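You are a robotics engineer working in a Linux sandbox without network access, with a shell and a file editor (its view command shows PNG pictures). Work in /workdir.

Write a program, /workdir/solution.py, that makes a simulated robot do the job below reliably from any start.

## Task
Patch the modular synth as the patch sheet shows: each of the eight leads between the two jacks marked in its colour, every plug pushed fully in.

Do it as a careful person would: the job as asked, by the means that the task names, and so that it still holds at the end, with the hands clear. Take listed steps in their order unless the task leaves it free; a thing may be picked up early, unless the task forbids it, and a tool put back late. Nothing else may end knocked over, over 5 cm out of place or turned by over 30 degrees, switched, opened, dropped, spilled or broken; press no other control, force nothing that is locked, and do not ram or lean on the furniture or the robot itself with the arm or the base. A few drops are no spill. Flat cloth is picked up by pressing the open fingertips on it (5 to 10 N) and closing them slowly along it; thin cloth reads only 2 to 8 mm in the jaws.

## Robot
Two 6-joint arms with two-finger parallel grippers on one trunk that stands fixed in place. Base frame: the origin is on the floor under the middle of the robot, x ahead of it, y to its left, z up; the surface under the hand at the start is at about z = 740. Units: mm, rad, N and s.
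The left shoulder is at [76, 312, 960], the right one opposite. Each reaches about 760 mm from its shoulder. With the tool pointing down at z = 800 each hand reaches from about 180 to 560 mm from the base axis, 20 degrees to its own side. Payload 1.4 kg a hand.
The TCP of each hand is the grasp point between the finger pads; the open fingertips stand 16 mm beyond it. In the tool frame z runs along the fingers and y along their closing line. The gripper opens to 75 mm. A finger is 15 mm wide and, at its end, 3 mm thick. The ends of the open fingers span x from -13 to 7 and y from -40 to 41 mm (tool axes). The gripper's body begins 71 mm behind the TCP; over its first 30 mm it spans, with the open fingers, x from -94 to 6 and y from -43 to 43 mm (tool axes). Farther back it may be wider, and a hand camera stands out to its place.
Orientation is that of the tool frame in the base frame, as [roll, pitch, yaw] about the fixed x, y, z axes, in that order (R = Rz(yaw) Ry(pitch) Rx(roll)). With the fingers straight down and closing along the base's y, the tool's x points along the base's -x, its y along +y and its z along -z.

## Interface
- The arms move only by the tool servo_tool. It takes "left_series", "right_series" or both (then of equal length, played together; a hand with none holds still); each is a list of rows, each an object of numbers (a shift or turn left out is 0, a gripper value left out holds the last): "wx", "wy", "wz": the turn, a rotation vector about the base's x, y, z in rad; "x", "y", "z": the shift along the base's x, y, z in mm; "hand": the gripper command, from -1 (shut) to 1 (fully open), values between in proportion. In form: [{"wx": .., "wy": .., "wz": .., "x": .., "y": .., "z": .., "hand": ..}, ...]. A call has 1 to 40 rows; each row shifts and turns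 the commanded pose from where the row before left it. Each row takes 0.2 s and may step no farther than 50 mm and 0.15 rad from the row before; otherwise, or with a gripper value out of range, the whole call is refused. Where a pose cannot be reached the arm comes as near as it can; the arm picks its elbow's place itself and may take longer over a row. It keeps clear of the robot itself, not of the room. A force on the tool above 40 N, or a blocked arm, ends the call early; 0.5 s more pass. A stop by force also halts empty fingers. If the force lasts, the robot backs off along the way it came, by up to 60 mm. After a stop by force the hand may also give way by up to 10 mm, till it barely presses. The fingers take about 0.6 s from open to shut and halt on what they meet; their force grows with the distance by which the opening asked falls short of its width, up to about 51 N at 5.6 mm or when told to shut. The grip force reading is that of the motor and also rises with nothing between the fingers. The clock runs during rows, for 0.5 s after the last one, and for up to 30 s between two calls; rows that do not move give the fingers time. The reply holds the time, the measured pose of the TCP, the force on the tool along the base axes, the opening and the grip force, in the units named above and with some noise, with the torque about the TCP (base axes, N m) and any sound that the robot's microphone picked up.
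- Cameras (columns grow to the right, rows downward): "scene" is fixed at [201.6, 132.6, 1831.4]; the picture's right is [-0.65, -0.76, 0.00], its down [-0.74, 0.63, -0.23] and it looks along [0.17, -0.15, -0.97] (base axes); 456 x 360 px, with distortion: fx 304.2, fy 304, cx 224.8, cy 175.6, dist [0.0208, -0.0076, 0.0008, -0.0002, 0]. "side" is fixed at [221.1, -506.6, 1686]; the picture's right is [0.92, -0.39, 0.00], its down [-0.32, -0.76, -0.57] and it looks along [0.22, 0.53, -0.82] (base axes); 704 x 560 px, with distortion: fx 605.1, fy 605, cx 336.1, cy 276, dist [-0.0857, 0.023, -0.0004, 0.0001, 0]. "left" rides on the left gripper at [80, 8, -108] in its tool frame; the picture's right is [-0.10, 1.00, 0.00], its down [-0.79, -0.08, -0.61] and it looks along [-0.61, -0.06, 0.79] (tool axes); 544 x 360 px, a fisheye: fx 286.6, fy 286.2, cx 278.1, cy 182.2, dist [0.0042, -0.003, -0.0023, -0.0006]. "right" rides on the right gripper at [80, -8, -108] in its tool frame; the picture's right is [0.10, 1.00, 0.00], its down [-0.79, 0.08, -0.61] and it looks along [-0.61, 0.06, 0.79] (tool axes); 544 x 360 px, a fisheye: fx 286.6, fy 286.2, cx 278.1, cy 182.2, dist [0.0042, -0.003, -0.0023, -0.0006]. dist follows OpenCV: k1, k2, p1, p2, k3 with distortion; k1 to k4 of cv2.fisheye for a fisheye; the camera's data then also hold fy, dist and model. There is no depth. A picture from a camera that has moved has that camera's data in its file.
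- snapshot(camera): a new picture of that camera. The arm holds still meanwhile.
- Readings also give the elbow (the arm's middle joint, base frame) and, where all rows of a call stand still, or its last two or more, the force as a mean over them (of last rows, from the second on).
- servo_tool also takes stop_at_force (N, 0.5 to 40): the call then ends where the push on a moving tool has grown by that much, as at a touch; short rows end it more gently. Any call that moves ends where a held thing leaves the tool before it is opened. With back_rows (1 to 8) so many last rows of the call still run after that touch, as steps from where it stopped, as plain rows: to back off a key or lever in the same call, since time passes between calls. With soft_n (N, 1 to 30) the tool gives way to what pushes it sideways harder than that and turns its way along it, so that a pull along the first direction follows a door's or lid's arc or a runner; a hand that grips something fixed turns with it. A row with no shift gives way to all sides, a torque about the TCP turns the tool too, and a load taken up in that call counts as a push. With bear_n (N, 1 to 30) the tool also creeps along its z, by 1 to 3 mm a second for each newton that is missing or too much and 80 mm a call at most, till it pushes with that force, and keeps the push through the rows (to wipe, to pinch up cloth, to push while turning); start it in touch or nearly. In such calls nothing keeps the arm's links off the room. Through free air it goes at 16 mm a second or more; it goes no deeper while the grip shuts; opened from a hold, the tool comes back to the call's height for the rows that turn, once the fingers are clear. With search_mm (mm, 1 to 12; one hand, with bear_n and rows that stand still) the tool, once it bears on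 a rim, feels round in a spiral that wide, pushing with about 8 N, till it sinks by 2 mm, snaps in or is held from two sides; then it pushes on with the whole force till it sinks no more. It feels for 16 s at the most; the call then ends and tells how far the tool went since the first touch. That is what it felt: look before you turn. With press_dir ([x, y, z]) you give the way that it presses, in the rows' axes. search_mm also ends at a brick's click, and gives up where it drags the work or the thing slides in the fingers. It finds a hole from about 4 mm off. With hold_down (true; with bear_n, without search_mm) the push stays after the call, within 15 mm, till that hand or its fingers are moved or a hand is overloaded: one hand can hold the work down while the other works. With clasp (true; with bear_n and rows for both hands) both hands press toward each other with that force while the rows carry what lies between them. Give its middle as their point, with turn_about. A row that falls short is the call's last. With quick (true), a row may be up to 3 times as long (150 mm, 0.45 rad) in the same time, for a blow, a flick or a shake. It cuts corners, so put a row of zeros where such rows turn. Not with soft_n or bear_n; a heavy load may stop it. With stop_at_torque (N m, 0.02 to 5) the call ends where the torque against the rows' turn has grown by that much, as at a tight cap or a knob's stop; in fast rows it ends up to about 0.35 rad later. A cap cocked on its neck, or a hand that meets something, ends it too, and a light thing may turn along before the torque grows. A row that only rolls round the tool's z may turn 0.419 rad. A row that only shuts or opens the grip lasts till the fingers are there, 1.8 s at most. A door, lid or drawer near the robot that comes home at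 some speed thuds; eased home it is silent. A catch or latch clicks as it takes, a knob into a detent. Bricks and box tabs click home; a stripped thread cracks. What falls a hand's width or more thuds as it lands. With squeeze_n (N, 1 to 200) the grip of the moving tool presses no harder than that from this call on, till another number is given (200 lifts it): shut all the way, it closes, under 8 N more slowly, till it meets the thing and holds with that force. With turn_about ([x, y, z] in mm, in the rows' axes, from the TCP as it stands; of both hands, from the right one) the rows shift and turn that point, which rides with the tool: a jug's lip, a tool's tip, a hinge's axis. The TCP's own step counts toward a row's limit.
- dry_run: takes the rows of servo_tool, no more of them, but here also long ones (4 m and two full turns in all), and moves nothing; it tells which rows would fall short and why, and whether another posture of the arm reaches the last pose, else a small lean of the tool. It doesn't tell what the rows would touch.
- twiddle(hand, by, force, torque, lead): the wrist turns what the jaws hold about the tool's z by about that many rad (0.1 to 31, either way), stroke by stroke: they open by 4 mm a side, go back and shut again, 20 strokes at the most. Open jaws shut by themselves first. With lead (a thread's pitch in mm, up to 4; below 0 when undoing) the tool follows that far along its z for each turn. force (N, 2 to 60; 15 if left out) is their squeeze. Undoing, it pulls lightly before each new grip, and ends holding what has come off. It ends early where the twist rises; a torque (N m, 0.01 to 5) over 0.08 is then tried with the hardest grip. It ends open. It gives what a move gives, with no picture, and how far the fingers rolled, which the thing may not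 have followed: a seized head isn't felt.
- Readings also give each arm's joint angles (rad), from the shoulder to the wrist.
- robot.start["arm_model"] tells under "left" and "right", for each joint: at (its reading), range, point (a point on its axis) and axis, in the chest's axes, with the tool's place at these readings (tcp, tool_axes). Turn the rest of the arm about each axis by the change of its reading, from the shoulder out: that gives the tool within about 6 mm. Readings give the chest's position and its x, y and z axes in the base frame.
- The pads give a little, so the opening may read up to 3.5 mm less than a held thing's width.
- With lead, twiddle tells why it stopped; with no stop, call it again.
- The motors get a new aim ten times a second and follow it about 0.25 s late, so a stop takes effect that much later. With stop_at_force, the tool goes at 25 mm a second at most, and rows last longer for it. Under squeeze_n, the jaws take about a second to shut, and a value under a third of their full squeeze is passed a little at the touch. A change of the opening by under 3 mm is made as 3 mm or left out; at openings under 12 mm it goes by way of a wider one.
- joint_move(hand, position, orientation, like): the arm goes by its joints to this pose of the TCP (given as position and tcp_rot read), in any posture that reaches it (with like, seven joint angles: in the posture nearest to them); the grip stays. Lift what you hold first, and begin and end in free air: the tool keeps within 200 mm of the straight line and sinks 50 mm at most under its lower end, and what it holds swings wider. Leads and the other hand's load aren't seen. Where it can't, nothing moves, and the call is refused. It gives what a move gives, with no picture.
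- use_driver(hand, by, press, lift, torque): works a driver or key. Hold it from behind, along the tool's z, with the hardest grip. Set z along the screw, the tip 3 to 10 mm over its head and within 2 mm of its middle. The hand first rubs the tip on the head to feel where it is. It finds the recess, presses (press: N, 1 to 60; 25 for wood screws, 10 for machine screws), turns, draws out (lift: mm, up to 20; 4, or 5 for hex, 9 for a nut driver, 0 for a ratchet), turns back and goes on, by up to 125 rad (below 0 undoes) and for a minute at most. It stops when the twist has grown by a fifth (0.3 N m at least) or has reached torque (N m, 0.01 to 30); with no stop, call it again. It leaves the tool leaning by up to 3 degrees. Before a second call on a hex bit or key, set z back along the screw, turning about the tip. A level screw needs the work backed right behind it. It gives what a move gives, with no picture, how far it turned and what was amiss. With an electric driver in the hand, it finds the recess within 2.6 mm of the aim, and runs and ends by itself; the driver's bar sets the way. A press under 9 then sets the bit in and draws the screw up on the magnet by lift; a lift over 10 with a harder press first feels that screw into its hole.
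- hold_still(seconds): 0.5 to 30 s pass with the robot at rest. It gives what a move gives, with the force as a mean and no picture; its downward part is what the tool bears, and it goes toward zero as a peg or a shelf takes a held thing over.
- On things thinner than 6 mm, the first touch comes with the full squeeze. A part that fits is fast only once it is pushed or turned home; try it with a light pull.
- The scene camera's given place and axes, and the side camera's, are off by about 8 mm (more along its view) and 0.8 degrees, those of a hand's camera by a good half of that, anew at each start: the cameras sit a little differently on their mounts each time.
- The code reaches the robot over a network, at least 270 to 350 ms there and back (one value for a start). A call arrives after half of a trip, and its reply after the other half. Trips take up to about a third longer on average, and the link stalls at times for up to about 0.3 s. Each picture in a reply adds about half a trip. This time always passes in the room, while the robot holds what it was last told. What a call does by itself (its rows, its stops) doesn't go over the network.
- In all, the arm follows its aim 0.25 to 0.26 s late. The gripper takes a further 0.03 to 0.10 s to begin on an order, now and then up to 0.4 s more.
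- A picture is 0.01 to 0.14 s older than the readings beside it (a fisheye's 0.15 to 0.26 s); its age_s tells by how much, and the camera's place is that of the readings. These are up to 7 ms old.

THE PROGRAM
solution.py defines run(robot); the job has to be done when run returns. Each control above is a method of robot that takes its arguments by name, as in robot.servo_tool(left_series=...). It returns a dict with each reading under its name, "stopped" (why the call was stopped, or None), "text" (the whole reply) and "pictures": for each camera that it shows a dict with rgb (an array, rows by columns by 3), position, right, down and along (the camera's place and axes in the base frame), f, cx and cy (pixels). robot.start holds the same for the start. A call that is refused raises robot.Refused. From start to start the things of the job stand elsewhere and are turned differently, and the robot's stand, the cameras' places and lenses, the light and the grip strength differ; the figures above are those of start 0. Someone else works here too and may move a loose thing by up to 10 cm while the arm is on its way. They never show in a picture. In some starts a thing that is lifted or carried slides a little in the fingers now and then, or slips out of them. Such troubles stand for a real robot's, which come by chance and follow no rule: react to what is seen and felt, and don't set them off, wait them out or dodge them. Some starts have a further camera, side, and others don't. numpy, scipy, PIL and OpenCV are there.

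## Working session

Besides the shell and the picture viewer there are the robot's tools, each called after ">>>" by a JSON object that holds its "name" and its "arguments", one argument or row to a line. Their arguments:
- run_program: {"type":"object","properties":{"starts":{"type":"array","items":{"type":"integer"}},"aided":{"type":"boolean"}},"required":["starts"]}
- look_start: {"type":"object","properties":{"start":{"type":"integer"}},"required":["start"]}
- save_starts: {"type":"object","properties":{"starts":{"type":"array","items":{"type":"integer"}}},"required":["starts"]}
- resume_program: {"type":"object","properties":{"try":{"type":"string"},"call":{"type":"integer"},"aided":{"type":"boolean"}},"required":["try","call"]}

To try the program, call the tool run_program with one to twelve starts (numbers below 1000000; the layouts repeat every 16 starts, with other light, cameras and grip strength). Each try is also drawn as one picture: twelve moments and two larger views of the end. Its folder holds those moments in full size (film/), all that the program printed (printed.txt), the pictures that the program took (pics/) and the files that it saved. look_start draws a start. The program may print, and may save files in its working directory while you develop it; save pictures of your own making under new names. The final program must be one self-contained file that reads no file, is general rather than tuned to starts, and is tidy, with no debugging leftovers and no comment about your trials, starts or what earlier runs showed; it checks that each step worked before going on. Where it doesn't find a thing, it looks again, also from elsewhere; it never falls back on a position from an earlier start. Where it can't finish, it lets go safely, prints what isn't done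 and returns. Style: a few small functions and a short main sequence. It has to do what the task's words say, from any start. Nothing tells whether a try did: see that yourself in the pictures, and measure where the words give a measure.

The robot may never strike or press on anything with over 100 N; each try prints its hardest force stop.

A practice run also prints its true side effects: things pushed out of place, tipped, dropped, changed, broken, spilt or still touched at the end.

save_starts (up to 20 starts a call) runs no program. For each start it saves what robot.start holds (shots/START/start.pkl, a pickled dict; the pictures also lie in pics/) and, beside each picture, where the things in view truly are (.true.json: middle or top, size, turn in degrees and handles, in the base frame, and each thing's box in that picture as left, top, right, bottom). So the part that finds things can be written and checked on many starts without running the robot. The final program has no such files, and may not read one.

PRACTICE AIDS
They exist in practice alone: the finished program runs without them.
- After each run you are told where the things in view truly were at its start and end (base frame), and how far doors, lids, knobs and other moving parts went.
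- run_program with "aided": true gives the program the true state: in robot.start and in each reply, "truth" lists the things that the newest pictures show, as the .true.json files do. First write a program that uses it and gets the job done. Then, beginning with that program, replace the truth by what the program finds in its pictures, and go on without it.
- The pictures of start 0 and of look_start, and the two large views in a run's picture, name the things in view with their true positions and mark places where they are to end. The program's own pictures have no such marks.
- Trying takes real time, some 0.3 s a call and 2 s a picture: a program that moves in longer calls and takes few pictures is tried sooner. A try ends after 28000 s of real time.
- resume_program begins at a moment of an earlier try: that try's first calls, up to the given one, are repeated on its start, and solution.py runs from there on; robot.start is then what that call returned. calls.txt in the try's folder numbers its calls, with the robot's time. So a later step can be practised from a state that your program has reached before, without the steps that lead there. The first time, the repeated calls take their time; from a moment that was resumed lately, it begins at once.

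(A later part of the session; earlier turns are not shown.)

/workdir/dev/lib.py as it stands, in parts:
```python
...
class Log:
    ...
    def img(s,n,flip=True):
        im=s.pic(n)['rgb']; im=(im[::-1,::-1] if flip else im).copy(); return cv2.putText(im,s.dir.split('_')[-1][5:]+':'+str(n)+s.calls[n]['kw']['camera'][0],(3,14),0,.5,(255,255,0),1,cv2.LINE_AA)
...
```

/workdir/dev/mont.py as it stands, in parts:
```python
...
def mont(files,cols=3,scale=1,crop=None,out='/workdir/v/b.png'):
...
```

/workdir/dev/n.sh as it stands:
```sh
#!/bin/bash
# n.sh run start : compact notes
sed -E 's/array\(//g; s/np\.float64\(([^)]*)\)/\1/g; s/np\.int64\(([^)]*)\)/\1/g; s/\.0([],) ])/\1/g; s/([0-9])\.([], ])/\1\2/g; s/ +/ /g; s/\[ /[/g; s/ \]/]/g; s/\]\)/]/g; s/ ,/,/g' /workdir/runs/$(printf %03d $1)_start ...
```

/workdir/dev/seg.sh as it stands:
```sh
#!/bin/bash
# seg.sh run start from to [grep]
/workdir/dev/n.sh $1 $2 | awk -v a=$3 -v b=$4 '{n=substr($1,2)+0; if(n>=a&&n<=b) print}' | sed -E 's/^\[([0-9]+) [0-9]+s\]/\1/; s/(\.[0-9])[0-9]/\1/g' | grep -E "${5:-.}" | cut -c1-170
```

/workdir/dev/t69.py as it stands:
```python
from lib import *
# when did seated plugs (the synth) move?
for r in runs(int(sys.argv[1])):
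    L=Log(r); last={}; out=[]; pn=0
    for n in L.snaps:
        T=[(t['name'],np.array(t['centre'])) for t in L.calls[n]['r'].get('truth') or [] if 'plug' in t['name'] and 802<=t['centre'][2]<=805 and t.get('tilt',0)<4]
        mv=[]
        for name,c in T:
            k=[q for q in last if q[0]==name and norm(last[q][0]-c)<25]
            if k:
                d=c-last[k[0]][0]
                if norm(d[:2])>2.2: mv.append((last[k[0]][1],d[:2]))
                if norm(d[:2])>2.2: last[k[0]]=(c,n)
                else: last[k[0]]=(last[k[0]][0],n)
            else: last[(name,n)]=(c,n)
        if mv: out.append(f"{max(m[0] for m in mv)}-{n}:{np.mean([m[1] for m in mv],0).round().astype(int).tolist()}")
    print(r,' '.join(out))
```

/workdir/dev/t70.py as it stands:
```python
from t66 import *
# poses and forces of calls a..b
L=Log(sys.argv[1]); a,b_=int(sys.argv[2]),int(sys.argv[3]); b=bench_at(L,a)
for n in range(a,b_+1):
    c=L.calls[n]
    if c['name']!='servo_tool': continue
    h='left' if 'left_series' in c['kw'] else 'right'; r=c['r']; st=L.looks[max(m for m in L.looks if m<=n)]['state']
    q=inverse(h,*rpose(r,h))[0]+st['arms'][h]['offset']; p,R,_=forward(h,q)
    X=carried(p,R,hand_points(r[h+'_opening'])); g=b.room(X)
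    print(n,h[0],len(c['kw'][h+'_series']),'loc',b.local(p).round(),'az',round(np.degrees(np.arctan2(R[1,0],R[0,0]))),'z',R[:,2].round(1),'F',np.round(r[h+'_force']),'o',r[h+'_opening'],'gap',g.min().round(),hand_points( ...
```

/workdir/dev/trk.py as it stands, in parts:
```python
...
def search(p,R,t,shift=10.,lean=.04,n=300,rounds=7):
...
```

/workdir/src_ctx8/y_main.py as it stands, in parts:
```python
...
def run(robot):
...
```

```bash
cd /workdir/dev; (python t68.py 25; python t68.py 24) | grep -vE '\*' | sed -E 's/ own[0-9]+//g; s/ side[0-9]+//g; s/ P( P)*/ P/g; s/ o8\.[0-9]//' | cut -c1-120 | awk '{printf "%s; ", $0} END {print ""}' | sed -E 's/,0\.[0-9]+//g'; ../dev/seg.sh 25 5 715 760 'take|opening|plan|held|side|down|steeper|met|found|closer'
```

```text
1:37 red l F1 -70/0 s54 |h-0 d0.8 a-2 c0.54 P U 61 ok; 1:210 yel r B4 68/0 s54 |h0 d-8.8 a3 c0.22 P |h1 d8.2 a4 c0.36 P U 134 a move was stopped; 1:468 yel l B4 -61/0 s54 |h-2 d2.8 a3 c0.47 P U 108 ok; 1:774 ora r F0 76/0 s54 |h-0 d0.8 a-2 c0.57 P U 69 ok; 1:940 gre l B6 -80/0 s59 |h2 d0.2 a0 c0.64 P U 61 ok; 1:1107 blu l B8 -110/0 o0 s55 t36 13 he plug was missed; 1:1127 blu l B8 -104/0 s54 t20 |h2 d-2.2 a3 c0.71 P U 76 ok; 1:1328 pur r F7 124/0 s54 |h-1 d0.5 a0 c0.62 P U 68 ok; 5:36 red l F1 -107/0 s59 |h-0 d0.5 a2 c0.57 P U 71 ok; 5:235 yel r F2 114/0 s54 |h-1 d2.0 a0 c0.66 P U 82 ok; 5:447 ora r B5 -70/0 s54 |h0 d0.2 a2 c0.64 P U 69 ok; 5:993 gre l F3 -112/0 s54 |h-0 d0.0 a0 c0.66 P U 63 ok; 5:1138 blu l F5 -64/0 s55 |h-0 d-0.8 a0 c0.43 P U 83 ok; 5:1296 pur r B9 82/0 s54 |h-1 d0.8 a0 c0.59 P U 67 ok; 7:37 red l F1 -99/0 s54 |h0 d1.0 a0 c0.72 P U 65 ok; 7:213 yel r F2 93/0 s54 |h-0 d-0.5 a0 c0.63 P U 65 ok; 7:350 ora r F0 79/0 s54 |h-1 d0.2 a2 c0.61 P U 109 ok; 7:563 gre l B6 -79/0 s55 |h-0 d0.0 a2 c0.33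 P U 58 ok; 7:723 blu l B8 -95/0 s59 |h2 d-7.8 a0 c0.25 P |h0 d9.2 a-3 c0.18 P U 124 ok; 7:916 pur r F7 81/0 s54 |h-0 d0.8 a-2 c0.53 P U 68 ok; 7:1050 bla r F8 96/0 s54 |h-1 d1.0 a0 c0.56 P U 66 ok; 7:1196 pin l F6 -78/0 s54 |h0 d-1.2 a2 c0.51 P U 62 ok; 10:36 red l F1 -97/0 s57 |h-1 d1.2 a0 c0.68 P U 64 ok; 10:298 yel r F2 79/0 s54 |h-0 d0.0 a0 c0.45 P U 60 ok; 10:508 ora r F0 108/0 s58 t-19 |h1 d0.8 a2 c0.53 P U 60 ok; 10:672 gre l B6 -99/0 s54 |h-0 d0.0 a2 c0.53 P U 62 ok; 10:829 blu l B8 -99/0 o0 s54 12 he plug was missed; 10:848 blu l B8 -101/0 s54 |h-1 d3.2 a-3 c0.53 P U 83 ok; 10:1000 pur r F7 77/0 s54 |h1 d0.2 a0 c0.53 P U 63 ok; 10:1220 bla r F8 93/0 s59 t-24 |h2 |h2 d1.2 a-3 c0.56 P U 79 ok; 10:1456 pin l F6 -96/0 s54 |h1 d0.0 a2 c0.62 P U 69 ok; 1:41 red l B2 -69/0 s54 |h1 d0.8 a-3 c0.48 P U 61 ok; 1:177 yel r B4 67/0 s54 |h-1 d0.5 a0 c0.64 P U 69 ok; 1:314 ora r B5 75/0 s54 |h0 d0.8 a0 c0.50 P U 68 ok; 1:797 gre l B6 -81/0 s54 |h-1 d-0.2 a2 c0.69 P U 57 ug did not snap in; 1:862 gre r B6 169/49 s61 |h-1 |h-1 |h-1 58 hole was not found; 1:932 gre r B6 119/0 4 is no longer there; 1:949 gre r B6 117/0 5 a move was stopped; 1:961 gre r B6 123/0 4 is no longer there; 1:978 gre r B6 127/0 4 is no longer there; 1:1075 blu l B8 -118/0 s54 |h1 |h1 |h1 59 hole was not found; 1:1158 blu l B8 -99/0 s59 |h0 |h0 |h0 60 hole was not found; 1:1237 blu l B8 -126/0 s55 |h2 |h2 |h2 59 hole was not found; 1:1319 blu l B8 -120/0 s54 |h1 |h1 |h1 58 hole was not found; 1:1395 blu l B8 100/0 s54 |h-0 |h-1 |h-0 58 hole was not found; 1:1481 blu l B8 -104/0 s55 |h-3 |h-2 |h-3 58 hole was not found; 1:1558 blu l B8 -139/0 s54 |h-1 |h-1 |h-1 58 hole was not found; 1:1631 pur r B9 97/0 5 a move was stopped; 1:1649 pur r B9 95/0 5 a move was stopped; 1:1661 pur r B9 97/0 5 a move was stopped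; 1:1679 pur r B9 97/0 5 a move was stopped; 1:1691 pur r B9 98/0 5 a move was stopped; 1:1709 pur r B9 99/0 5 a move was stopped; 1:1721 pur r B9 98/0 5 a move was stopped; 1:1739 pur r B9 97/0 5 a move was stopped; 1:1768 bla r B10 164/0 5 a move was stopped; 1:1884 pin l F6 -88/0 s54 |h-0 |h-0 |h-0 59 hole was not found; 1:1966 pin l F6 -113/0 s54 |h-2 |h-2 |h-2 59 hole was not found; 1:2045 pin l F6 -109/0 s54 |h0 |h0 |h0 58 hole was not found; 1:2125 pin l F6 -106/0 s55 |h1 |h1 |h1 58 hole was not found; 1:2202 pin l F6 108/0 s54 |h2 |h2 |h2 58 hole was not found; 1:2283 pin l F6 -111/0 s54 |h0 |h0 |h0 59 hole was not found; 1:2361 pin l F6 112/0 s54 |h-2 |h-2 |h-1 59 hole was not found; 1:2443 pin l F6 95/0 s54 |h-4 |h-4 |h-2 58 hole was not found; 4:37 red l B2 -81/0 s54 |h-1 d2.5 a2 c0.65 P U 59 ok; 4:166 yel r B4 72/0 s55 |h-1 d0.2 a0 c0.39 P U 56 ok; 4:294 ora r B5 68/0 s55 |h0 d0.2 a-2 c0.72 P U 62 ok; 4:454 gre l B6 -127/0 s54 |h-1 d0.0 a0 c0.61 P U 62 ok; 4:616 blu l B8 -109/0 s54 |h1 d3.0 a-10 c0.50 P U 68 ok; 4:757 pur r B9 97/0 s54 |h-0 d0.8 a-2 c0.63 P U 62 ok; 4:965 bla r B10 88/0 s54 |h0 d1.5 a-2 c0.53 P U 63 ok; 4:1180 pin l B11 -96/0 s54 |h1 |h1 |h1 59 hole was not found; 4:1256 pin l B11 -41/0 s59 |h-2 d-3.8 a-2 c0.18 P |h0 |h0 107 hole was not found; 4:1379 pin l B11 -149/0 s55 |h-2 |h-2 |h-2 59 hole was not found; 4:1456 pin l B11 27/0 s54 |h-1 d-5.0 a-3 c0.16 |h-1 d-1.5 a0 c0.43 P U 94 ok; 7:37 red l B2 -100/0 s54 |h0 d0.5 a0 c0.48 P U 65 ok; 7:201 yel r B4 94/0 s54 |h-1 d0.0 a3 c0.75 P U 69 ok; 7:343 ora r B5 81/0 s54 |h-1 d-0.2 a2 c0.67 P U 67 ok; 7:480 gre l B6 -80/0 s54 |h1 d0.2 a0 c0.65 P U 65 ok; 7:644 blu l B8 -121/0 s54 |h-0 d1.5 a0 c0.60 P U 64 ok; 7:894 pur r B9 80/0 s54 |h1 d0.8 a-3 c0.61 P U 66 ok; 7:1028 bla r B10 97/0 s54 |h-0 d1.0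 a0 c0.64 P U 64 ok; 7:1224 pin l B11 -77/0 s54 |h1 d-0.8 a3 c0.39 P |h0 d1.0 a-2 c0.46 P U 99 ok; 10:36 red l B2 -96/0 s56 |h-0 d1.0 a2 c0.69 P U 59 ok; 10:164 yel r B4 79/0 s54 |h-1 d0.2 a-2 c0.41 P U 60 ok; 10:524 gre l B6 -98/0 s54 |h-0 d-4.0 a3 c0.23 P |h0 d3.2 a0 c0.38 P U 119 ok; 10:740 blu r B8 120/0 s54 |h-0 d0.0 a0 c0.50 P U 63 ok; 10:875 pur r B9 79/0 s55 |h1 d0.8 a0 c0.54 P U 68 ok; 10:1043 bla r B10 103/0 s58 |h3 d4.0 a-10 c0.51 P U 93 ok; 10:1205 pin l B11 -96/0 s54 |h0 |h0 |h0 59 hole was not found; 10:1281 pin l B11 -128/12 s51 |h2 d-3.0 a2 c0.28 P U 72 ok; 10:1547 ora l B5 18/26 5 is no longer there; 
715 down 5.4 0.7 [0.8 -4.6 9.4] -0.2
716 down 4.8 0.4 [-1.1 -3.4 11.2] -0.2
721 met 197 []
723 met 152 [0.7]
723 found orange [([402, 122, 744], 109, 0, 0.7)] [([530, 28, 803], 0), ([402, 120, 745], 90)]
723 take orange left (0, 0) [-70 96]
725 met 89
727 closer [-1.8 -0.7 0.0] 1.2 0.9
729 closer [-0.3 -3.3 0.0] 0.7 0.9
731 down 4.9 1.1 [1.5 -2 2.5] -0.0
732 down 4.5 1.1 [-3 2.9 3.2] -0.0
733 down 3.6 0.6 [0.9 -0.4 6] -0.1
735 opening 8.6 tip [17.5 0 29.3] slant 54.5 cost 3.5 way [0 0 -1] short 3.6 26 twist -21.0
737 plan (0, 0) left az -17.6 lean 54.5 cost 0.4
750 held -0.2 0 0.4 [212, 208, 204] [167, 165, 165, 164] 237.5
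750 side -5.7 9 0.5 tilt 9 [([530, 29, 803], 0), ([490, 166, 832], 13)]
750 plan (0, 0) left az -17.6 lean 59.5 cost 2.5
```

```bash
cd /workdir/dev; python t69.py 25 | cut -c1-200; python t70.py 25:5 893 912 | cut -c1-120; ../dev/seg.sh 25 10 1100 1145 'take|opening|plan|held|side|push|SETB|upright|found|hover' | sed -E 's/cmd \[[^]]*\] //' | cut -c1-130; python t70.py 25:10 1126 1145 | cut -c1-120
```

```text
25:1 642-648:[4, 0] 1551-1557:[-4, 0]
25:5 900-919:[-21, -3]
25:7 
25:10 1139-1148:[10, 10] 1369-1377:[-3, 2]
893 l 3 loc [-56. 155.  28.] az 162 z [ 0.8 -0.2 -0.5] F [ 4. -0.  1.] o 8.4 gap 13.0 [ 7. -8. 16.] 
895 l 3 loc [-58. 156.  26.] az 163 z [ 0.8 -0.2 -0.5] F [5. 0. 6.] o 8.4 gap 11.0 [ 7. -8. 16.] 
897 l 3 loc [-61. 158.  27.] az 168 z [ 0.8 -0.2 -0.5] F [ 3. -1. 10.] o 8.4 gap 11.0 [ 7. -8. 16.] 
899 l 3 loc [-63. 158.  25.] az 164 z [ 0.8 -0.2 -0.5] F [-2.  0. 18.] o 8.4 gap 9.0 [ 7. -8. 16.] 
901 l 5 loc [-58. 158.  34.] az 164 z [ 0.8 -0.2 -0.5] F [-22.   6.  16.] o 8.4 gap 18.0 [-2. -8. 16.] 
902 l 2 loc [-58. 157.  35.] az 164 z [ 0.8 -0.2 -0.5] F [-16.   6.  12.] o 8.4 gap 17.0 [-2. -8. 16.] 
903 l 1 loc [-58. 157.  35.] az 164 z [ 0.8 -0.2 -0.5] F [-13.   4.   8.] o 8.4 gap 17.0 [-2. -8. 16.] 
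904 l 3 loc [-60. 157.  37.] az 165 z [ 0.8 -0.2 -0.5] F [  4.  -2. -11.] o 8.4 gap 18.0 [-2. -8. 16.] 
905 l 3 loc [-78. 153.  45.] az 166 z [ 0.8 -0.3 -0.6] F [  5.  -6. -16.] o 8.6 gap 24.0 [-4. -7. 16.] 
906 l 3 loc [-63. 155.  88.] az 165 z [ 0.8 -0.2 -0.5] F [ 0.  0. -1.] o 8.6 gap 45.0 [ 7. -8. 16.] 
907 l 6 loc [-57. 157. 123.] az 165 z [ 0.8 -0.2 -0.5] F [ 0.  0. -2.] o 8.6 gap 108.0 [ 7. -8. 16.] 
908 l 20 loc [-144.  115.   26.] az 79 z [ 0.1  0.4 -0.9] F [-1.  2.  1.] o 8.6 gap 68.0 [ 7.  8. 16.] 
909 l 6 loc [-141.  112.  -10.] az 78 z [ 0.1  0.4 -0.9] F [0. 0. 0.] o 8.6 gap 59.0 [-61.  45. -66.] 
910 l 1 loc [-141.  113.  -13.] az 78 z [ 0.1  0.4 -0.9] F [-0.  0.  1.] o 8.6 gap 57.0 [-44.  45. -66.] 
911 l 1 loc [-141.  112.  -18.] az 78 z [ 0.1  0.4 -0.9] F [ 1. -0.  0.] o 8.6 gap 57.0 [-44.  45. -66.] 
912 l 1 loc [-141.  114.  -20.] az 78 z [ 0.1  0.4 -0.9] F [ 1. -3.  3.] o 8.6 gap 55.0 [-26.  45. -66.] 
1102 opening 8.3 tip [19.8 0 26.2] slant 58.2 cost 5.0 way [0.3 -0.5 -0.8] short 0.2 37 twist -29.7
1104 plan (1, 9) left az -15.2 lean 56.2 cost 1.6
1117 held -6.9 0.2 0.4 [107, 106, 128] [152, 157, 153, 143] 235.4
1117 side 2.7 7.5 0.4 tilt 9.5 []
1117 plan (1, 9) left az -15.2 lean 59.7 cost 5.8
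1119 hover [4.6 1.5 3.9]
1121 hover [-2.5 0.6 1.2]
1123 hover [-0.9 -1.6 2.8]
1125 hover [-1.1 -0.6 2.3]
1128 push 84 [0.6 0.4 -0.8] felt [0.8 0.6 4.5] []
1130 push 0 [-1.1 -0.6 -5.6] felt [1.3 -1 7.7] []
1132 push 0 [-1.8 0.7 -9.1] felt [1.9 -2.5 11.8] []
1139 SETBACK next_step ['purple'] the panel is not to be seen
1141 STOP stopped in row 18 (left hand): the arm was blocked (hand on something outside); the commanded pose is now the measured o
1141 SETBACK lay_down ['purple'] a move was stopped
1126 l 3 loc [-26. -93.  25.] az 164 z [ 0.8 -0.2 -0.5] F [-2.  2.  1.] o 8.3 gap 10.0 [ 7. -8. 16.] 
1127 l 3 loc [-27. -93.  23.] az 164 z [ 0.8 -0.2 -0.5] F [1. 1. 4.] o 8.3 gap 7.0 [ 7. -8. 16.] 
1129 l 3 loc [-26. -93.  20.] az 164 z [ 0.8 -0.2 -0.5] F [ 1. -1.  8.] o 8.3 gap 5.0 [ 7.  8. 16.] 
1131 l 3 loc [-27. -91.  17.] az 164 z [ 0.8 -0.2 -0.5] F [ 2. -2. 12.] o 8.3 gap 1.0 [ 7.  8. 16.] 
1133 l 5 loc [-23. -92.  22.] az 165 z [ 0.8 -0.2 -0.5] F [-2.  2.  4.] o 8.3 gap 6.0 [ 7.  8. 16.] 
1134 l 2 loc [-23. -92.  22.] az 165 z [ 0.8 -0.2 -0.5] F [-0.  0.  2.] o 8.3 gap 7.0 [ 7.  8. 16.] 
1135 l 1 loc [-23. -92.  22.] az 165 z [ 0.8 -0.2 -0.5] F [0. 1. 2.] o 8.3 gap 7.0 [ 7.  8. 16.] 
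1136 l 2 loc [-23. -93.  23.] az 165 z [ 0.8 -0.2 -0.5] F [ 1. -1. -4.] o 8.3 gap 8.0 [ 7.  8. 16.] 
1137 l 3 loc [-25. -94.  25.] az 165 z [ 0.8 -0.2 -0.5] F [ 4. -4. -9.] o 8.3 gap 10.0 [ 7.  8. 16.] 
1140 l 6 loc [-23. -94.  62.] az 165 z [ 0.8 -0.2 -0.5] F [ 3. -3. -2.] o 8.3 gap 22.0 [ 7.  8. 16.] 
1141 l 20 loc [-59. -33.  42.] az 80 z [ 0.5 -0.2 -0.9] F [-1.  1.  1.] o 8.3 gap -2.0 [-4.  7. 16.] stopped in row 18 (
1142 l 15 loc [-195.   23.    4.] az 131 z [ 0.4 -0.5 -0.7] F [-0. -1.  1.] o 8.3 gap 114.0 [-16.   9.   4.] 
1143 l 1 loc [-194.   23.    3.] az 131 z [ 0.4 -0.5 -0.7] F [ 0. -1.  0.] o 30.2 gap 105.0 [-16.   9.   4.] 
1144 l 3 loc [-205.   36.   25.] az 131 z [ 0.4 -0.5 -0.7] F [ 0. -2. -1.] o 30.2 gap 118.0 [-4.  7. 16.] 
1145 l 3 loc [-205.   36.   80.] az 131 z [ 0.4 -0.5 -0.7] F [ 0.  0. -2.] o 30.2 gap 136.0 [-2.  8. 16.] 
```

```bash
cd /workdir/dev; for a in "10 827 842" "1 1105 1121" "1 1594 1609" "1 1723 1738"; do ../dev/seg.sh 25 $a | cut -c1-140 | grep -v calibrate; done; cat pv.py | head -20
```

```text
829 found blue [([408, 152, 744], -99, 0, 0.8)] [([403, 153, 746], 82), ([572, 215, 745], 90)]
829 take blue left (1, 8) [-65 235]
831 met 102
833 closer [-1.0 -0.1 -0.0] 2.1 1.0
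835 closer [0.2 0.0 0.0] 0.0 1.0
837 down 12.1 -0.4 [-0.3 2.5 4.5] 0.0
838 down 11.6 -0.7 [-0.7 -0.5 5.3] 0.0
839 down 10.5 -0.7 [-0.6 1.4 8.8] -0.0
841 opening 0 tip [16.3 0 28.7] slant 54.2 cost 1.0 way [-0 0 -1] short 10.5 16 twist 0.0
841 SETBACK next_step ['blue'] the plug was missed
1105 DONE green (0, 3) True
1107 found blue [([565, 250, 744], -110, 0, 0.9), ([603, 236, 744], -111, 0, 0.8)] [([586, 228, 745], 90), ([622, 213, 745], 90)]
1107 take blue left (1, 8) [67 365]
1109 met 0
1111 closer [7.1 -2.2 0.3] 1.6 0.9
1113 closer [-9.9 -0.8 -0.4] 0.3 0.8
1115 down 7.0 -1.0 [3.3 1.7 -1.4] 0.0
1116 down 4.5 0.0 [1.5 0.4 0.1] 0.0
1117 down 3.4 -0.7 [-4.7 -0.6 1.9] -0.0
1118 down 2.6 -2.1 [-2.2 -1.2 4.2] -0.0
1120 opening 0 tip [17.2 0 29.1] slant 54.5 cost 4.7 way [0 -0 -1] short 2.6 34 twist 36.2
1120 SETBACK next_step ['blue'] the plug was missed
1594 met 145 []
1596 met 126 [0.8]
1596 found purple [([398, -156, 748], -87, 12, 0.8)] []
1596 take purple right (1, 9) [-57 -85]
1598 met 95
1600 closer [-1.2 1.0 0.2] 1 0.9
1602 closer [-8.6 -9.8 -0.8] 0.2 0.9
1604 down 9.1 1.1 [-0.1 -0.1 6.3] -0.0
1605 down 8.5 0.5 [-1.8 0.7 9.1] -0.0
1606 down 8.1 0.4 [0.1 1.5 8.8] -0.0
1608 opening 0 tip [15.9 0 29.9] slant 51.3 cost 0.0 way [-0.0 0.2 -0.9] short 8.1 16 twist -0.1
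1608 SETBACK next_step ['purple'] the plug was missed
1725 met 165 [0.8]
1725 found purple [([433, -111, 744], -35, 0, 0.8)] []
1725 take purple right (1, 9) [-27 -37]
1727 met 146
1729 closer [-1.7 0.8 0.0] 1.6 0.9
1731 closer [0.6 -9.5 0.4] 1 0.4
1733 down 4.9 0.1 [-0.4 -0.8 2.4] -0.0
1734 down 4.3 0.5 [-3.1 -1.5 7] -0.3
1735 down 3.8 0.8 [-4.3 0.5 12.2] -0.6
1737 opening 0 tip [17.1 0 29.1] slant 54.4 cost 1.9 way [0 -0 -1] short 3.8 16 twist 0.8
1737 SETBACK next_step ['purple'] the plug was missed
from lib import *
# pv.py run:start n,n,n [cols] [scale] : logged pictures ; n@x/y/z/r crops round a point
L=Log(sys.argv[1]); ims=[]; sc=float(sys.argv[3]) if len(sys.argv)>3 and 0 else 1
for w in sys.argv[2].split(','):
    n=int(w); n=min(L.snaps,key=lambda m:abs(m-n)); im=L.img(n)
    if len(sys.argv)>5:
        x0,y0,x1,y1=map(int,sys.argv[5].split(',')); im=cv2.putText(im[y0:y1,x0:x1].copy(),str(n),(2,10),0,.35,(255,255,0))
    ims.append(im)
mont(ims,int(sys.argv[3]) if len(sys.argv)>3 else 3,float(sys.argv[4]) if len(sys.argv)>4 else 1)
```

```bash
cd /workdir/dev; python - <<'E'
from lib import *
ims=[]
for r,ns in (('25:10',(833,835,840)),('25:1',(1111,1113,1119)),('25:1',(1600,1602,1607)),('25:1',(1729,1731,1736))):
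    L=Log(r)
    for n in ns:
        im=L.img(n)[60:320,90:460].copy(); ims.append(cv2.putText(im,str(n),(2,12),0,.45,(255,255,0)))
mont(ims,3,1)
E
```

```text
(no output)
```

View /workdir/v/b.png

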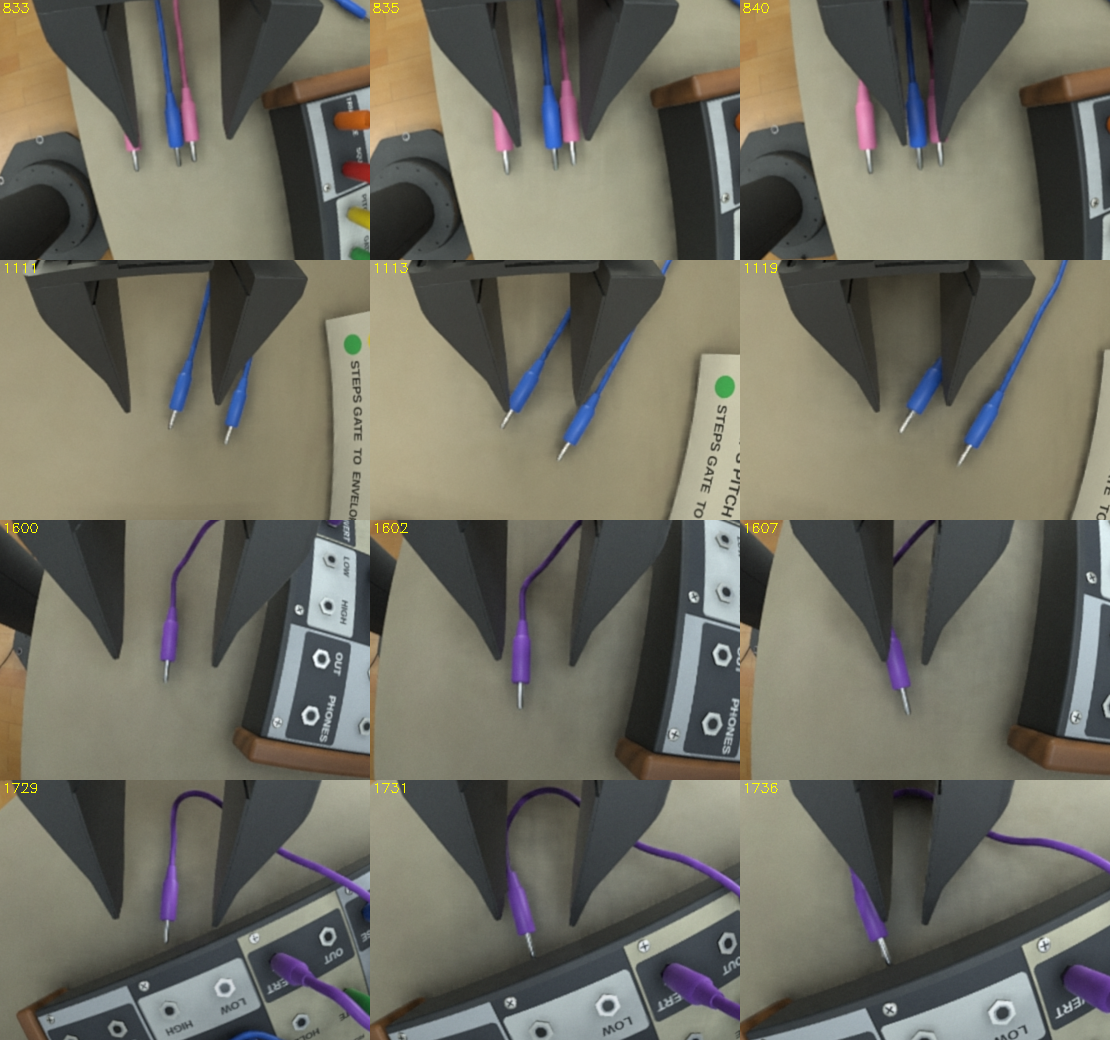

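```bash
cd /workdir; sed -n '/^def raised_plug/,/^def set_down/p' src_ctx7/g_take.py | head -70; cd dev; python t68.py 24 | grep -E '\*' | sed -E 's/ own[0-9]+//g; s/ side[0-9]+//g; s/ P( P)*/ P/g; s/ o8\.[0-9]//; s/,0\.[0-9]+//g; s/ c0\.[0-9]+//g' | cut -c1-100 | awk '{printf "%s; ", $0} END {print ""}'
```

```text
1:107 red l F1* -156/39 s61 |h-0 d4.5 a-3 P U 67 ok; 1:252 yel l F2* -172/42 s57 |h-2 d0.5 a-2 P U 59 ok; 1:388 ora l F0* -156/38 s61 |h-2 d0.5 a-3 P U 87 a move was stopped; 1:581 ora l F0* -58/86 4 is no longer there; 1:593 ora r F0* 87/87 s49 |h5 |h5 |h5 56 hole was not found; 1:666 ora r F0* 148/55 s61 |h-1 d9.8 a8 27 jack as it is held; 1:707 ora r F0* 152/41 o0 s61 12 he plug was missed; 1:731 ora r F0* 145/44 s60 |h-1 d6.0 a-10 P U 63 ok; 4:100 red l F1* -148/36 s61 |h-1 d3.0 a-3 P U 63 ok; 4:227 yel l F2* -169/40 s61 |h-3 d0.5 a-4 P U 64 ok; 4:361 ora l F0* -157/35 o7.9 s61 |h-2 d-2.2 a-2 P U 91 ok; 4:520 gre l F3* 146/37 s61 |h1 d3.2 a-4 P U 66 ok; 4:689 blu l F5* 171/33 s61 |h-1 d2.5 a-6 P U 65 ok; 4:825 pur l F7* 155/34 s61 |h-0 d2.5 a3 28 jack as it is held; 4:869 pur r F7* 95/42 s57 |h-1 d3.5 a-6 P U 67 ok; 4:1134 bla r F8* 31/23 4 is no longer there; 4:1644 pin l F6* -168/34 s61 |h-2 d0.2 a-9 P U 65 ok; 7:107 red l F1* 163/41 s61 |h-1 d3.0 a-4 P U 91 ok; 7:276 yel r F2* -152/37 s61 |h-0 d2.0 a-8 P U 65 ok; 7:416 ora l F0* -171/35 s61 |h-1 d-1.2 a-4 P U 62 ok; 7:550 gre l F3* -170/37 s61 |h-0 d-3.0 a-2 P U 64 ok; 7:743 blu l F5* -150/36 s61 |h-0 d-3.2 a3 28 jack as it is held; 7:817 blu r F5* 145/32 o0 s60 12 he plug was missed; 7:966 pur r F7* 161/42 s61 |h1 d8.0 a-4 P U 60 ok; 7:1102 bla r F8* -167/49 4 is no longer there; 7:1119 bla l F8* -158/49 7 is no longer there; 7:1140 bla l F8* -157/51 7 is no longer there; 7:1159 bla l F8* -155/50 5 is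 no longer there; 7:1178 bla r F8* -159/53 4 is no longer there; 7:1195 bla r F8* -156/50 4 is no longer there; 7:1214 bla r F8* -158/50 4 is no longer there; 7:1328 pin r F6* 166/34 s61 |h0 d8.0 a-8 P U 99 ok; 7:1550 blu r F5* 147/33 o7.8 s61 |h-1 d6.2 a4 26 jack as it is held; 7:1678 bla r F8* -155/47 4 is no longer there; 7:1695 bla r F8* -159/51 4 is no longer there; 7:1712 bla r F8* -158/52 4 is no longer there; 7:1727 bla r F8* -159/52 4 is no longer there; 7:1746 bla l F8* -157/52 5 is no longer there; 7:1765 bla r F8* -155/50 4 is no longer there; 7:1782 bla r F8* -158/49 4 is no longer there; 7:1797 bla r F8* -158/52 4 is no longer there; 10:100 red l F1* -154/33 s61 |h-1 d3.0 a-4 P U 61 ok; 10:230 yel l F2* -157/45 s61 |h-1 d1.0 a-2 P U 65 ok; 10:648 gre r F3* 154/44 s61 |h1 d1.8 a-2 P U 60 ok; 10:809 blu r F5* -148/51 s57 |h-0 d-2.0 a-4 P U 64 ok; 10:949 pur r F7* 156/39 s61 |h0 d3.5 a-4 P U 64 ok; 10:1142 bla r F8* -153/45 s57 |h-0 d1.0 a2 P U 60 ok; 10:1812 pin r F6* -145/28 s60 |h0 d-1.0 a8 27 jack as it is held; 
```

```bash
cd /workdir; grep -n "^def " src_ctx7/g_take.py; sed -n '/^def swing_over/,/^def cord_parts/p' src_ctx7/g_take.py | sed -n '9,60p'; grep -h " take " runs/02[45]_start*/notes.txt | sed -E 's/np\.int64\(([^)]*)\)/\1/g' | awk '{print $4,$5,$6,$7,$8,$9,$10,$11}' | grep "(0," | tr -d '[]' | awk '{printf "%s %s %s;", substr($1,1,3),$5,$6}' | cut -c1-1500
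```

```text
11:def is_lying(plug):
15:def best_hold(bench, arm, plug, holds):
42:def plan_grasp(bench, arm, plug, loose=False):
57:def look_closer(bench, arm, colour, plug, shift):
66:def descend(arm, goal, R, way, beyond):
79:def approach(bench, arm, colour, plug, loose):
96:def take(bench, arm, colour, plug, loose=False):
121:def let_go(arm):
132:def carry(arm, goals, step=25.0):
138:def hanging_over(arm, point, height):
147:def swing_over(bench, arm, colour, landing):
156:def tilted(azimuth, slope):
160:def resting(point, azimuth, slope):
165:def handy_places(bench, colour):
180:def tethered_places(bench, jack):
188:def lay_down(bench, arm, colour):
206:def set_down(arm, grasp, beyond):
214:def cord_parts(bench, colour, plug):
226:def take_cord(bench, colour, plug):
251:def fetch_by_cord(bench, colour, plug):

def tilted(azimuth, slope):
    return np.cos(slope) * heading(azimuth) - np.sin(slope) * UP


def resting(point, azimuth, slope):
    """A plug over a point of the table, its tip touching the table."""
    return Plug(point + (4.5 + 19 * np.sin(slope)) * UP, tilted(azimuth, slope), 1)


def handy_places(bench, colour):
    """Ways for a loose lead's plug to lie so that an arm can take it and plug it in, each with its cost."""
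    others = [place for other, place in bench.seen.items() if other != colour and len(bench.open_jacks(other)) == 2]
    low, high = bench.table
    for taker, costs in reachable_jacks(bench, colour).items():
        for x, y, side in zip(*grid(low[0] + np.array([10, 40]), np.arange(low[1], high[1], 45), [1, -1])):
            point = np.array([x, y, TABLE])
            azimuth = taker.radial(point) + 1.55 * side
            grasps = [plan_grasp(bench, taker, resting(point, azimuth + error, 0)) for error in (0, -0.3, 0.3)]
            if grasps[0]:
                cost = sum(grasp.cost if grasp else 8 for grasp in grasps) / 2 + min(costs.values())
                cost += 2 * np.cos(azimuth) + sum(3 for place in others if norm(place - point) < 70)
                yield from ((cost + 4 * slope, resting(point, azimuth, slope)) for slope in (0, 0.4, 0.8))


def tethered_places(bench, jack):
    """Ways for a plug to stand before the synth while the lead's other end is in that jack, each with its cost."""
    for aside, swing, slope in zip(*grid([0, -35, 35, -70, 70], [0, -0.7, 0.7, -1.4, 1.4], [0.75, 0.4, 1.05])):
        point = bench.before_synth(jack_place(jack)[1] + aside, 55)
        azimuth = np.arctan2(*(point - bench.jack(jack))[1::-1]) + swing
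        yield abs(aside) / 50 + 3 * abs(swing) + 5 * abs(slope - 0.75), resting(point, azimuth, slope)


def lay_down(bench, arm, colour):
    """Sets the held plug on the table where it is easy to take."""
    fixed = [jack for jack in bench.patch[colour] if jack in bench.plugged]
    hold = [(0, np.degrees(arm.slant()), 0, (arm.tip - GRIP_POINT) @ arm.axis, 30)]
    choices = [(cost + 0.4 * grasp.cost + RNG.random(), plug, grasp)
               for cost, plug in (tethered_places(bench, fixed[0]) if fixed else handy_places(bench, colour))
               for grasp in [best_hold(bench, arm, plug, hold)] if grasp]
    if not choices:
        raise Setback('there is no place to lay the plug')
    _, plug, grasp = min(choices, key=lambda choice: choice[0])
    say('lay', plug.middle, np.degrees(np.arctan2(plug.axis[1], plug.axis[0])), np.degrees(np.arcsin(-plug.axis[2])), _)
    if not fixed:
        y = np.clip(plug.middle[1] - 210 * np.sign(plug.axis[1]), bench.table[0][1], bench.table[1][1])
        swing_over(bench, arm, colour, np.array([bench.table[0][0] + 40, y, TABLE]))
    bench.seen[colour] = plug.middle
    set_down(arm, grasp, 10 if is_lying(plug) else 2)


def set_down(arm, grasp, beyond):
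red  ;yel  ;ora  ;ora  ;ora  ;ora  ;ora  ;ora  ;pin  ;pin  ;pin  ;pin  ;pin  ;pin  ;pin  ;pin  ;red  ;yel  ;gre  ;blu  ;pur  ;bla  ;pin  ;red  ;yel  ;ora  ;gre  ;blu  ;pur  ;pur  ;bla  ;pin  ;red  ;yel  ;ora  ;gre  ;blu  ;blu  ;pur  ;bla  ;bla  ;bla  ;bla  ;bla  ;bla  ;bla  ;pin  ;blu  ;bla  ;bla  ;bla  ;bla  ;bla  ;bla  ;bla  ;bla  ;red -12. 153.;yel 102. 13.;yel 93. 10.;yel 94. 10.;yel -47. 49.;ora 151. -396.;gre -51. -34.;blu -78. -112.;pur -90. -166.;red 93. 112.;yel -44. -205.;ora -74. -260.;gre -44. -13.;blu -54. -93.;pur 20. -192.;bla 213. -160.;pin -85. 146.;red -81. 11.;yel -135. -404.;ora -62. -5.;ora -70. 96.;ora -40. 107.;gre 66. 192.;blu 177. 247.;pur -23. -13.;pur -50. -80.;pur -45. -74.;pur -36. -64.;pur -41. -82.;red 60. 105.;yel -116. -367.;ora 131. -405.;gre -60. -43.;blu -47. -85.;pur 2. -229.;bla 82. -153.;pin -103. 310.;
```

```bash
cd /workdir/dev; ../dev/seg.sh 25 1 468 590 'take|opening|plan|held|side|SETB|upright|found|DONE|met' | cut -c1-150; python - <<'E'
from lib import *
L=Log('25:1')
print([n for n in L.snaps if 468<n<590])
ims=[]
for n in (474,486,488,490,498,535,578,580,583):
    n=min(L.snaps,key=lambda m:abs(m-n))
    im=L.img(n).copy(); ims.append(cv2.putText(im,str(n),(2,16),0,.6,(255,255,0)))
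mont(ims,3,0.75)
E
```

```text
468 met 149 [0.7]
468 found yellow [([456, -2, 744], -61, 0, 0.7), ([432, 63, 744], 41, 0, 0.6)] [([441, 49, 745], 90), ([461, -19, 746], 84)]
468 take yellow left (1, 4) [-44 54]
471 met 141
485 opening 8.5 tip [15.9 0 28.5] slant 54.0 cost 1.0 way [0 0 -1] short 4.6 16 twist 0.5
489 plan (1, 4) left az -30.5 lean 54.0 cost 0.5
502 held -1.8 0.5 0.4 [187, 205, 223] [151, 166, 163, 159] 239.8
502 side 2.7 3 0.4 tilt 3 [([533, -19, 832], 1), ([581, 13, 841], 71)]
502 plan (1, 4) left az -30.5 lean 55.0 cost 0.9
519 upright 20.0
576 DONE yellow (1, 4) True
578 met 172 []
581 met 142 [0.6]
584 met 157 [0.6]
587 met 163 [0.6]
587 found yellow [([574, 7, 803], 29, 26, 0.6)] [([532, -18, 803], 0), ([581, -11, 804], 62)]
587 take yellow left (0, 2) [102 13]
590 met 91
[471, 473, 475, 484, 492, 494, 495, 497, 498, 500, 501, 504, 506, 508, 510, 513, 515, 522, 524, 526, 528, 532, 534, 536, 538, 540, 542, 544, 546, 548, 554, 556, 558, 560, 564, 566, 568, 570, 578, 581, 584, 587]
```

View /workdir/v/b.png

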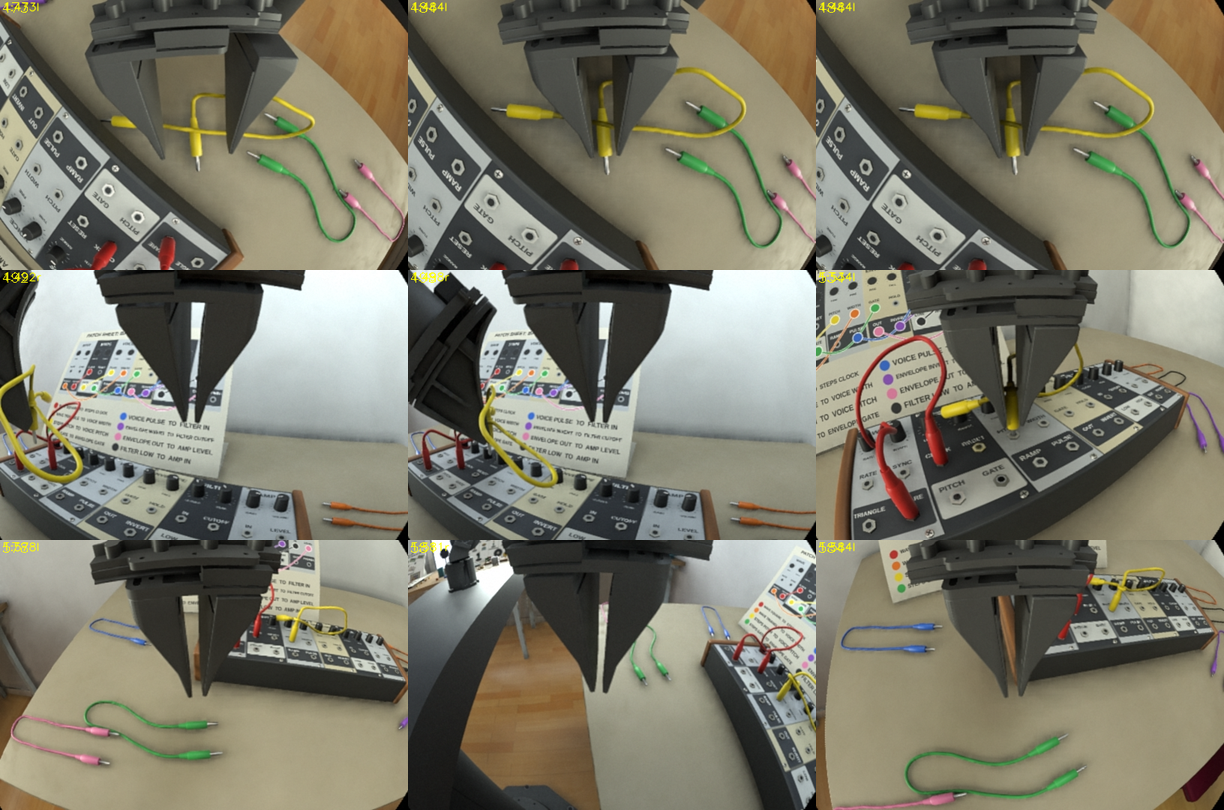

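```bash
cd /workdir/dev; grep -h "heard" ../runs/02[2-5]_start*/notes.txt | awk '{print $4,$5,$6}' | sort | uniq -c; cat > t71.py <<'E'
import re,subprocess,sys,glob
# end of each peck: depth, felt; what followed
def lines(r,s): return subprocess.run(['/workdir/dev/n.sh',str(r),str(s)],capture_output=True,text=True).stdout.splitlines()
out=[]
for r in map(int,sys.argv[1].split(',')):
  for d in sorted(glob.glob(f'/workdir/runs/{r:03d}_start*')):
    s=d.split('start')[-1]; cur=[]; up=False; pend=None
    for l in lines(r,s):
        m=re.match(r'\[(\d+) \d+s\] (\w+) ?(.*)',l)
        if not m: continue
        n,k,t=int(m[1]),m[2],m[3]
        if k=='plan': lean=float(re.search(r'lean (\S+)',t)[1]); up=False
        if k=='push' and not up:
            m=re.match(r'(\w+) \[(\S+) (\S+) (\S+)\].*felt \[(\S+) (\S+) (\S+)\]',t); cur.append((m[1],-float(m[4]),float(m[7])))
        elif cur and k!='heard':
            out.append([r,s,n,lean,cur,k]); cur=[]
        if k=='upright': up=True
        if k in('DONE','SETBACK') and out and out[-1][5]=='upright': out[-1][5]+=k[0]
import numpy as np
D=np.array([o[4][-1][1] for o in out]); print(np.histogram(D,np.arange(-2,12))[0])
for o in out:
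    if 2.2<o[4][-1][1]<5.9 or o[5]=='uprightS' or any(c[0]=='0' for c in o[4]): print(*o[:4],' '.join(f"{'?' if a=='0' else ''}{b:.1f}/{c:.0f}" for a,b,c in o[4]),o[5])
E
python t71.py 24,25
```

```text
      4 pop  
    134 snap  
      1 thud, thud 
[ 7 20 17  4  1  3  4  2 19 41 38  8  3]
24 1 456 55.94 -0.1/5 2.9/5 7.0/7 uprightS
24 1 843 53.76 2.2/1 5.6/5 8.6/12 uprightS
24 7 1275 54.84 3.9/3 ?9.7/7 ?13.1/7 ?15.9/12 ?20.9/14 plan
25 1 323 60.0 3.7/4 4.9/8 ?9.6/8 7.6/14 uprightS
25 1 1488 60.12 -0.3/2 ?1.8/8 ?4.9/15 hover
25 1 1507 60.12 ?4.0/5 ?5.7/3 ?9.5/4 ?12.8/11 hover
25 1 1525 60.12 0.1/5 ?3.4/8 ?8.2/4 ?10.8/6 plan
25 1 1557 59.12 1.0/6 ?5.1/3 ?8.2/11 hover
25 1 1580 59.12 1.2/6 3.1/4 ?6.7/8 ?9.2/11 ?10.4/19 SETBACK
25 1 1674 58.38 ?-4.0/23 hover
25 1 1699 58.38 ?-2.6/30 plan
25 10 1139 59.78 0.8/4 ?5.6/8 ?9.1/12 SETBACK
25 10 1374 59.73 1.1/3 5.1/8 ?9.9/13 ?13.3/16 plan
25 10 1577 56.12 0.2/4 1.7/6 2.8/11 3.5/18 plan
25 10 1637 60.12 0.7/2 3.5/6 ?7.5/14 5.3/16 uprightD
25 5 639 60.53 ?2.5/9 ?4.4/9 hover
25 5 692 60.53 ?2.2/4 ?4.2/6 0.1/10 hover
25 5 808 59.56 1.9/5 2.7/7 3.7/11 3.4/19 plan
25 5 906 59.06 2.2/1 3.4/6 4.0/10 4.1/18 SETBACK
25 5 1747 58.69 0.2/3 1.8/8 3.0/14 3.8/12 3.6/19 SETBACK
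25 7 1173 55.86 1.6/2 3.5/5 ?8.2/8 7.0/14 uprightD
25 7 1357 55.38 4.8/4 5.1/15 plan
25 7 1389 55.38 1.1/5 1.6/5 3.9/6 4.9/15 SETBACK
25 7 1497 55.68 1.2/1 2.5/3 ?7.2/5 6.4/7 ?10.0/17 uprightD
```

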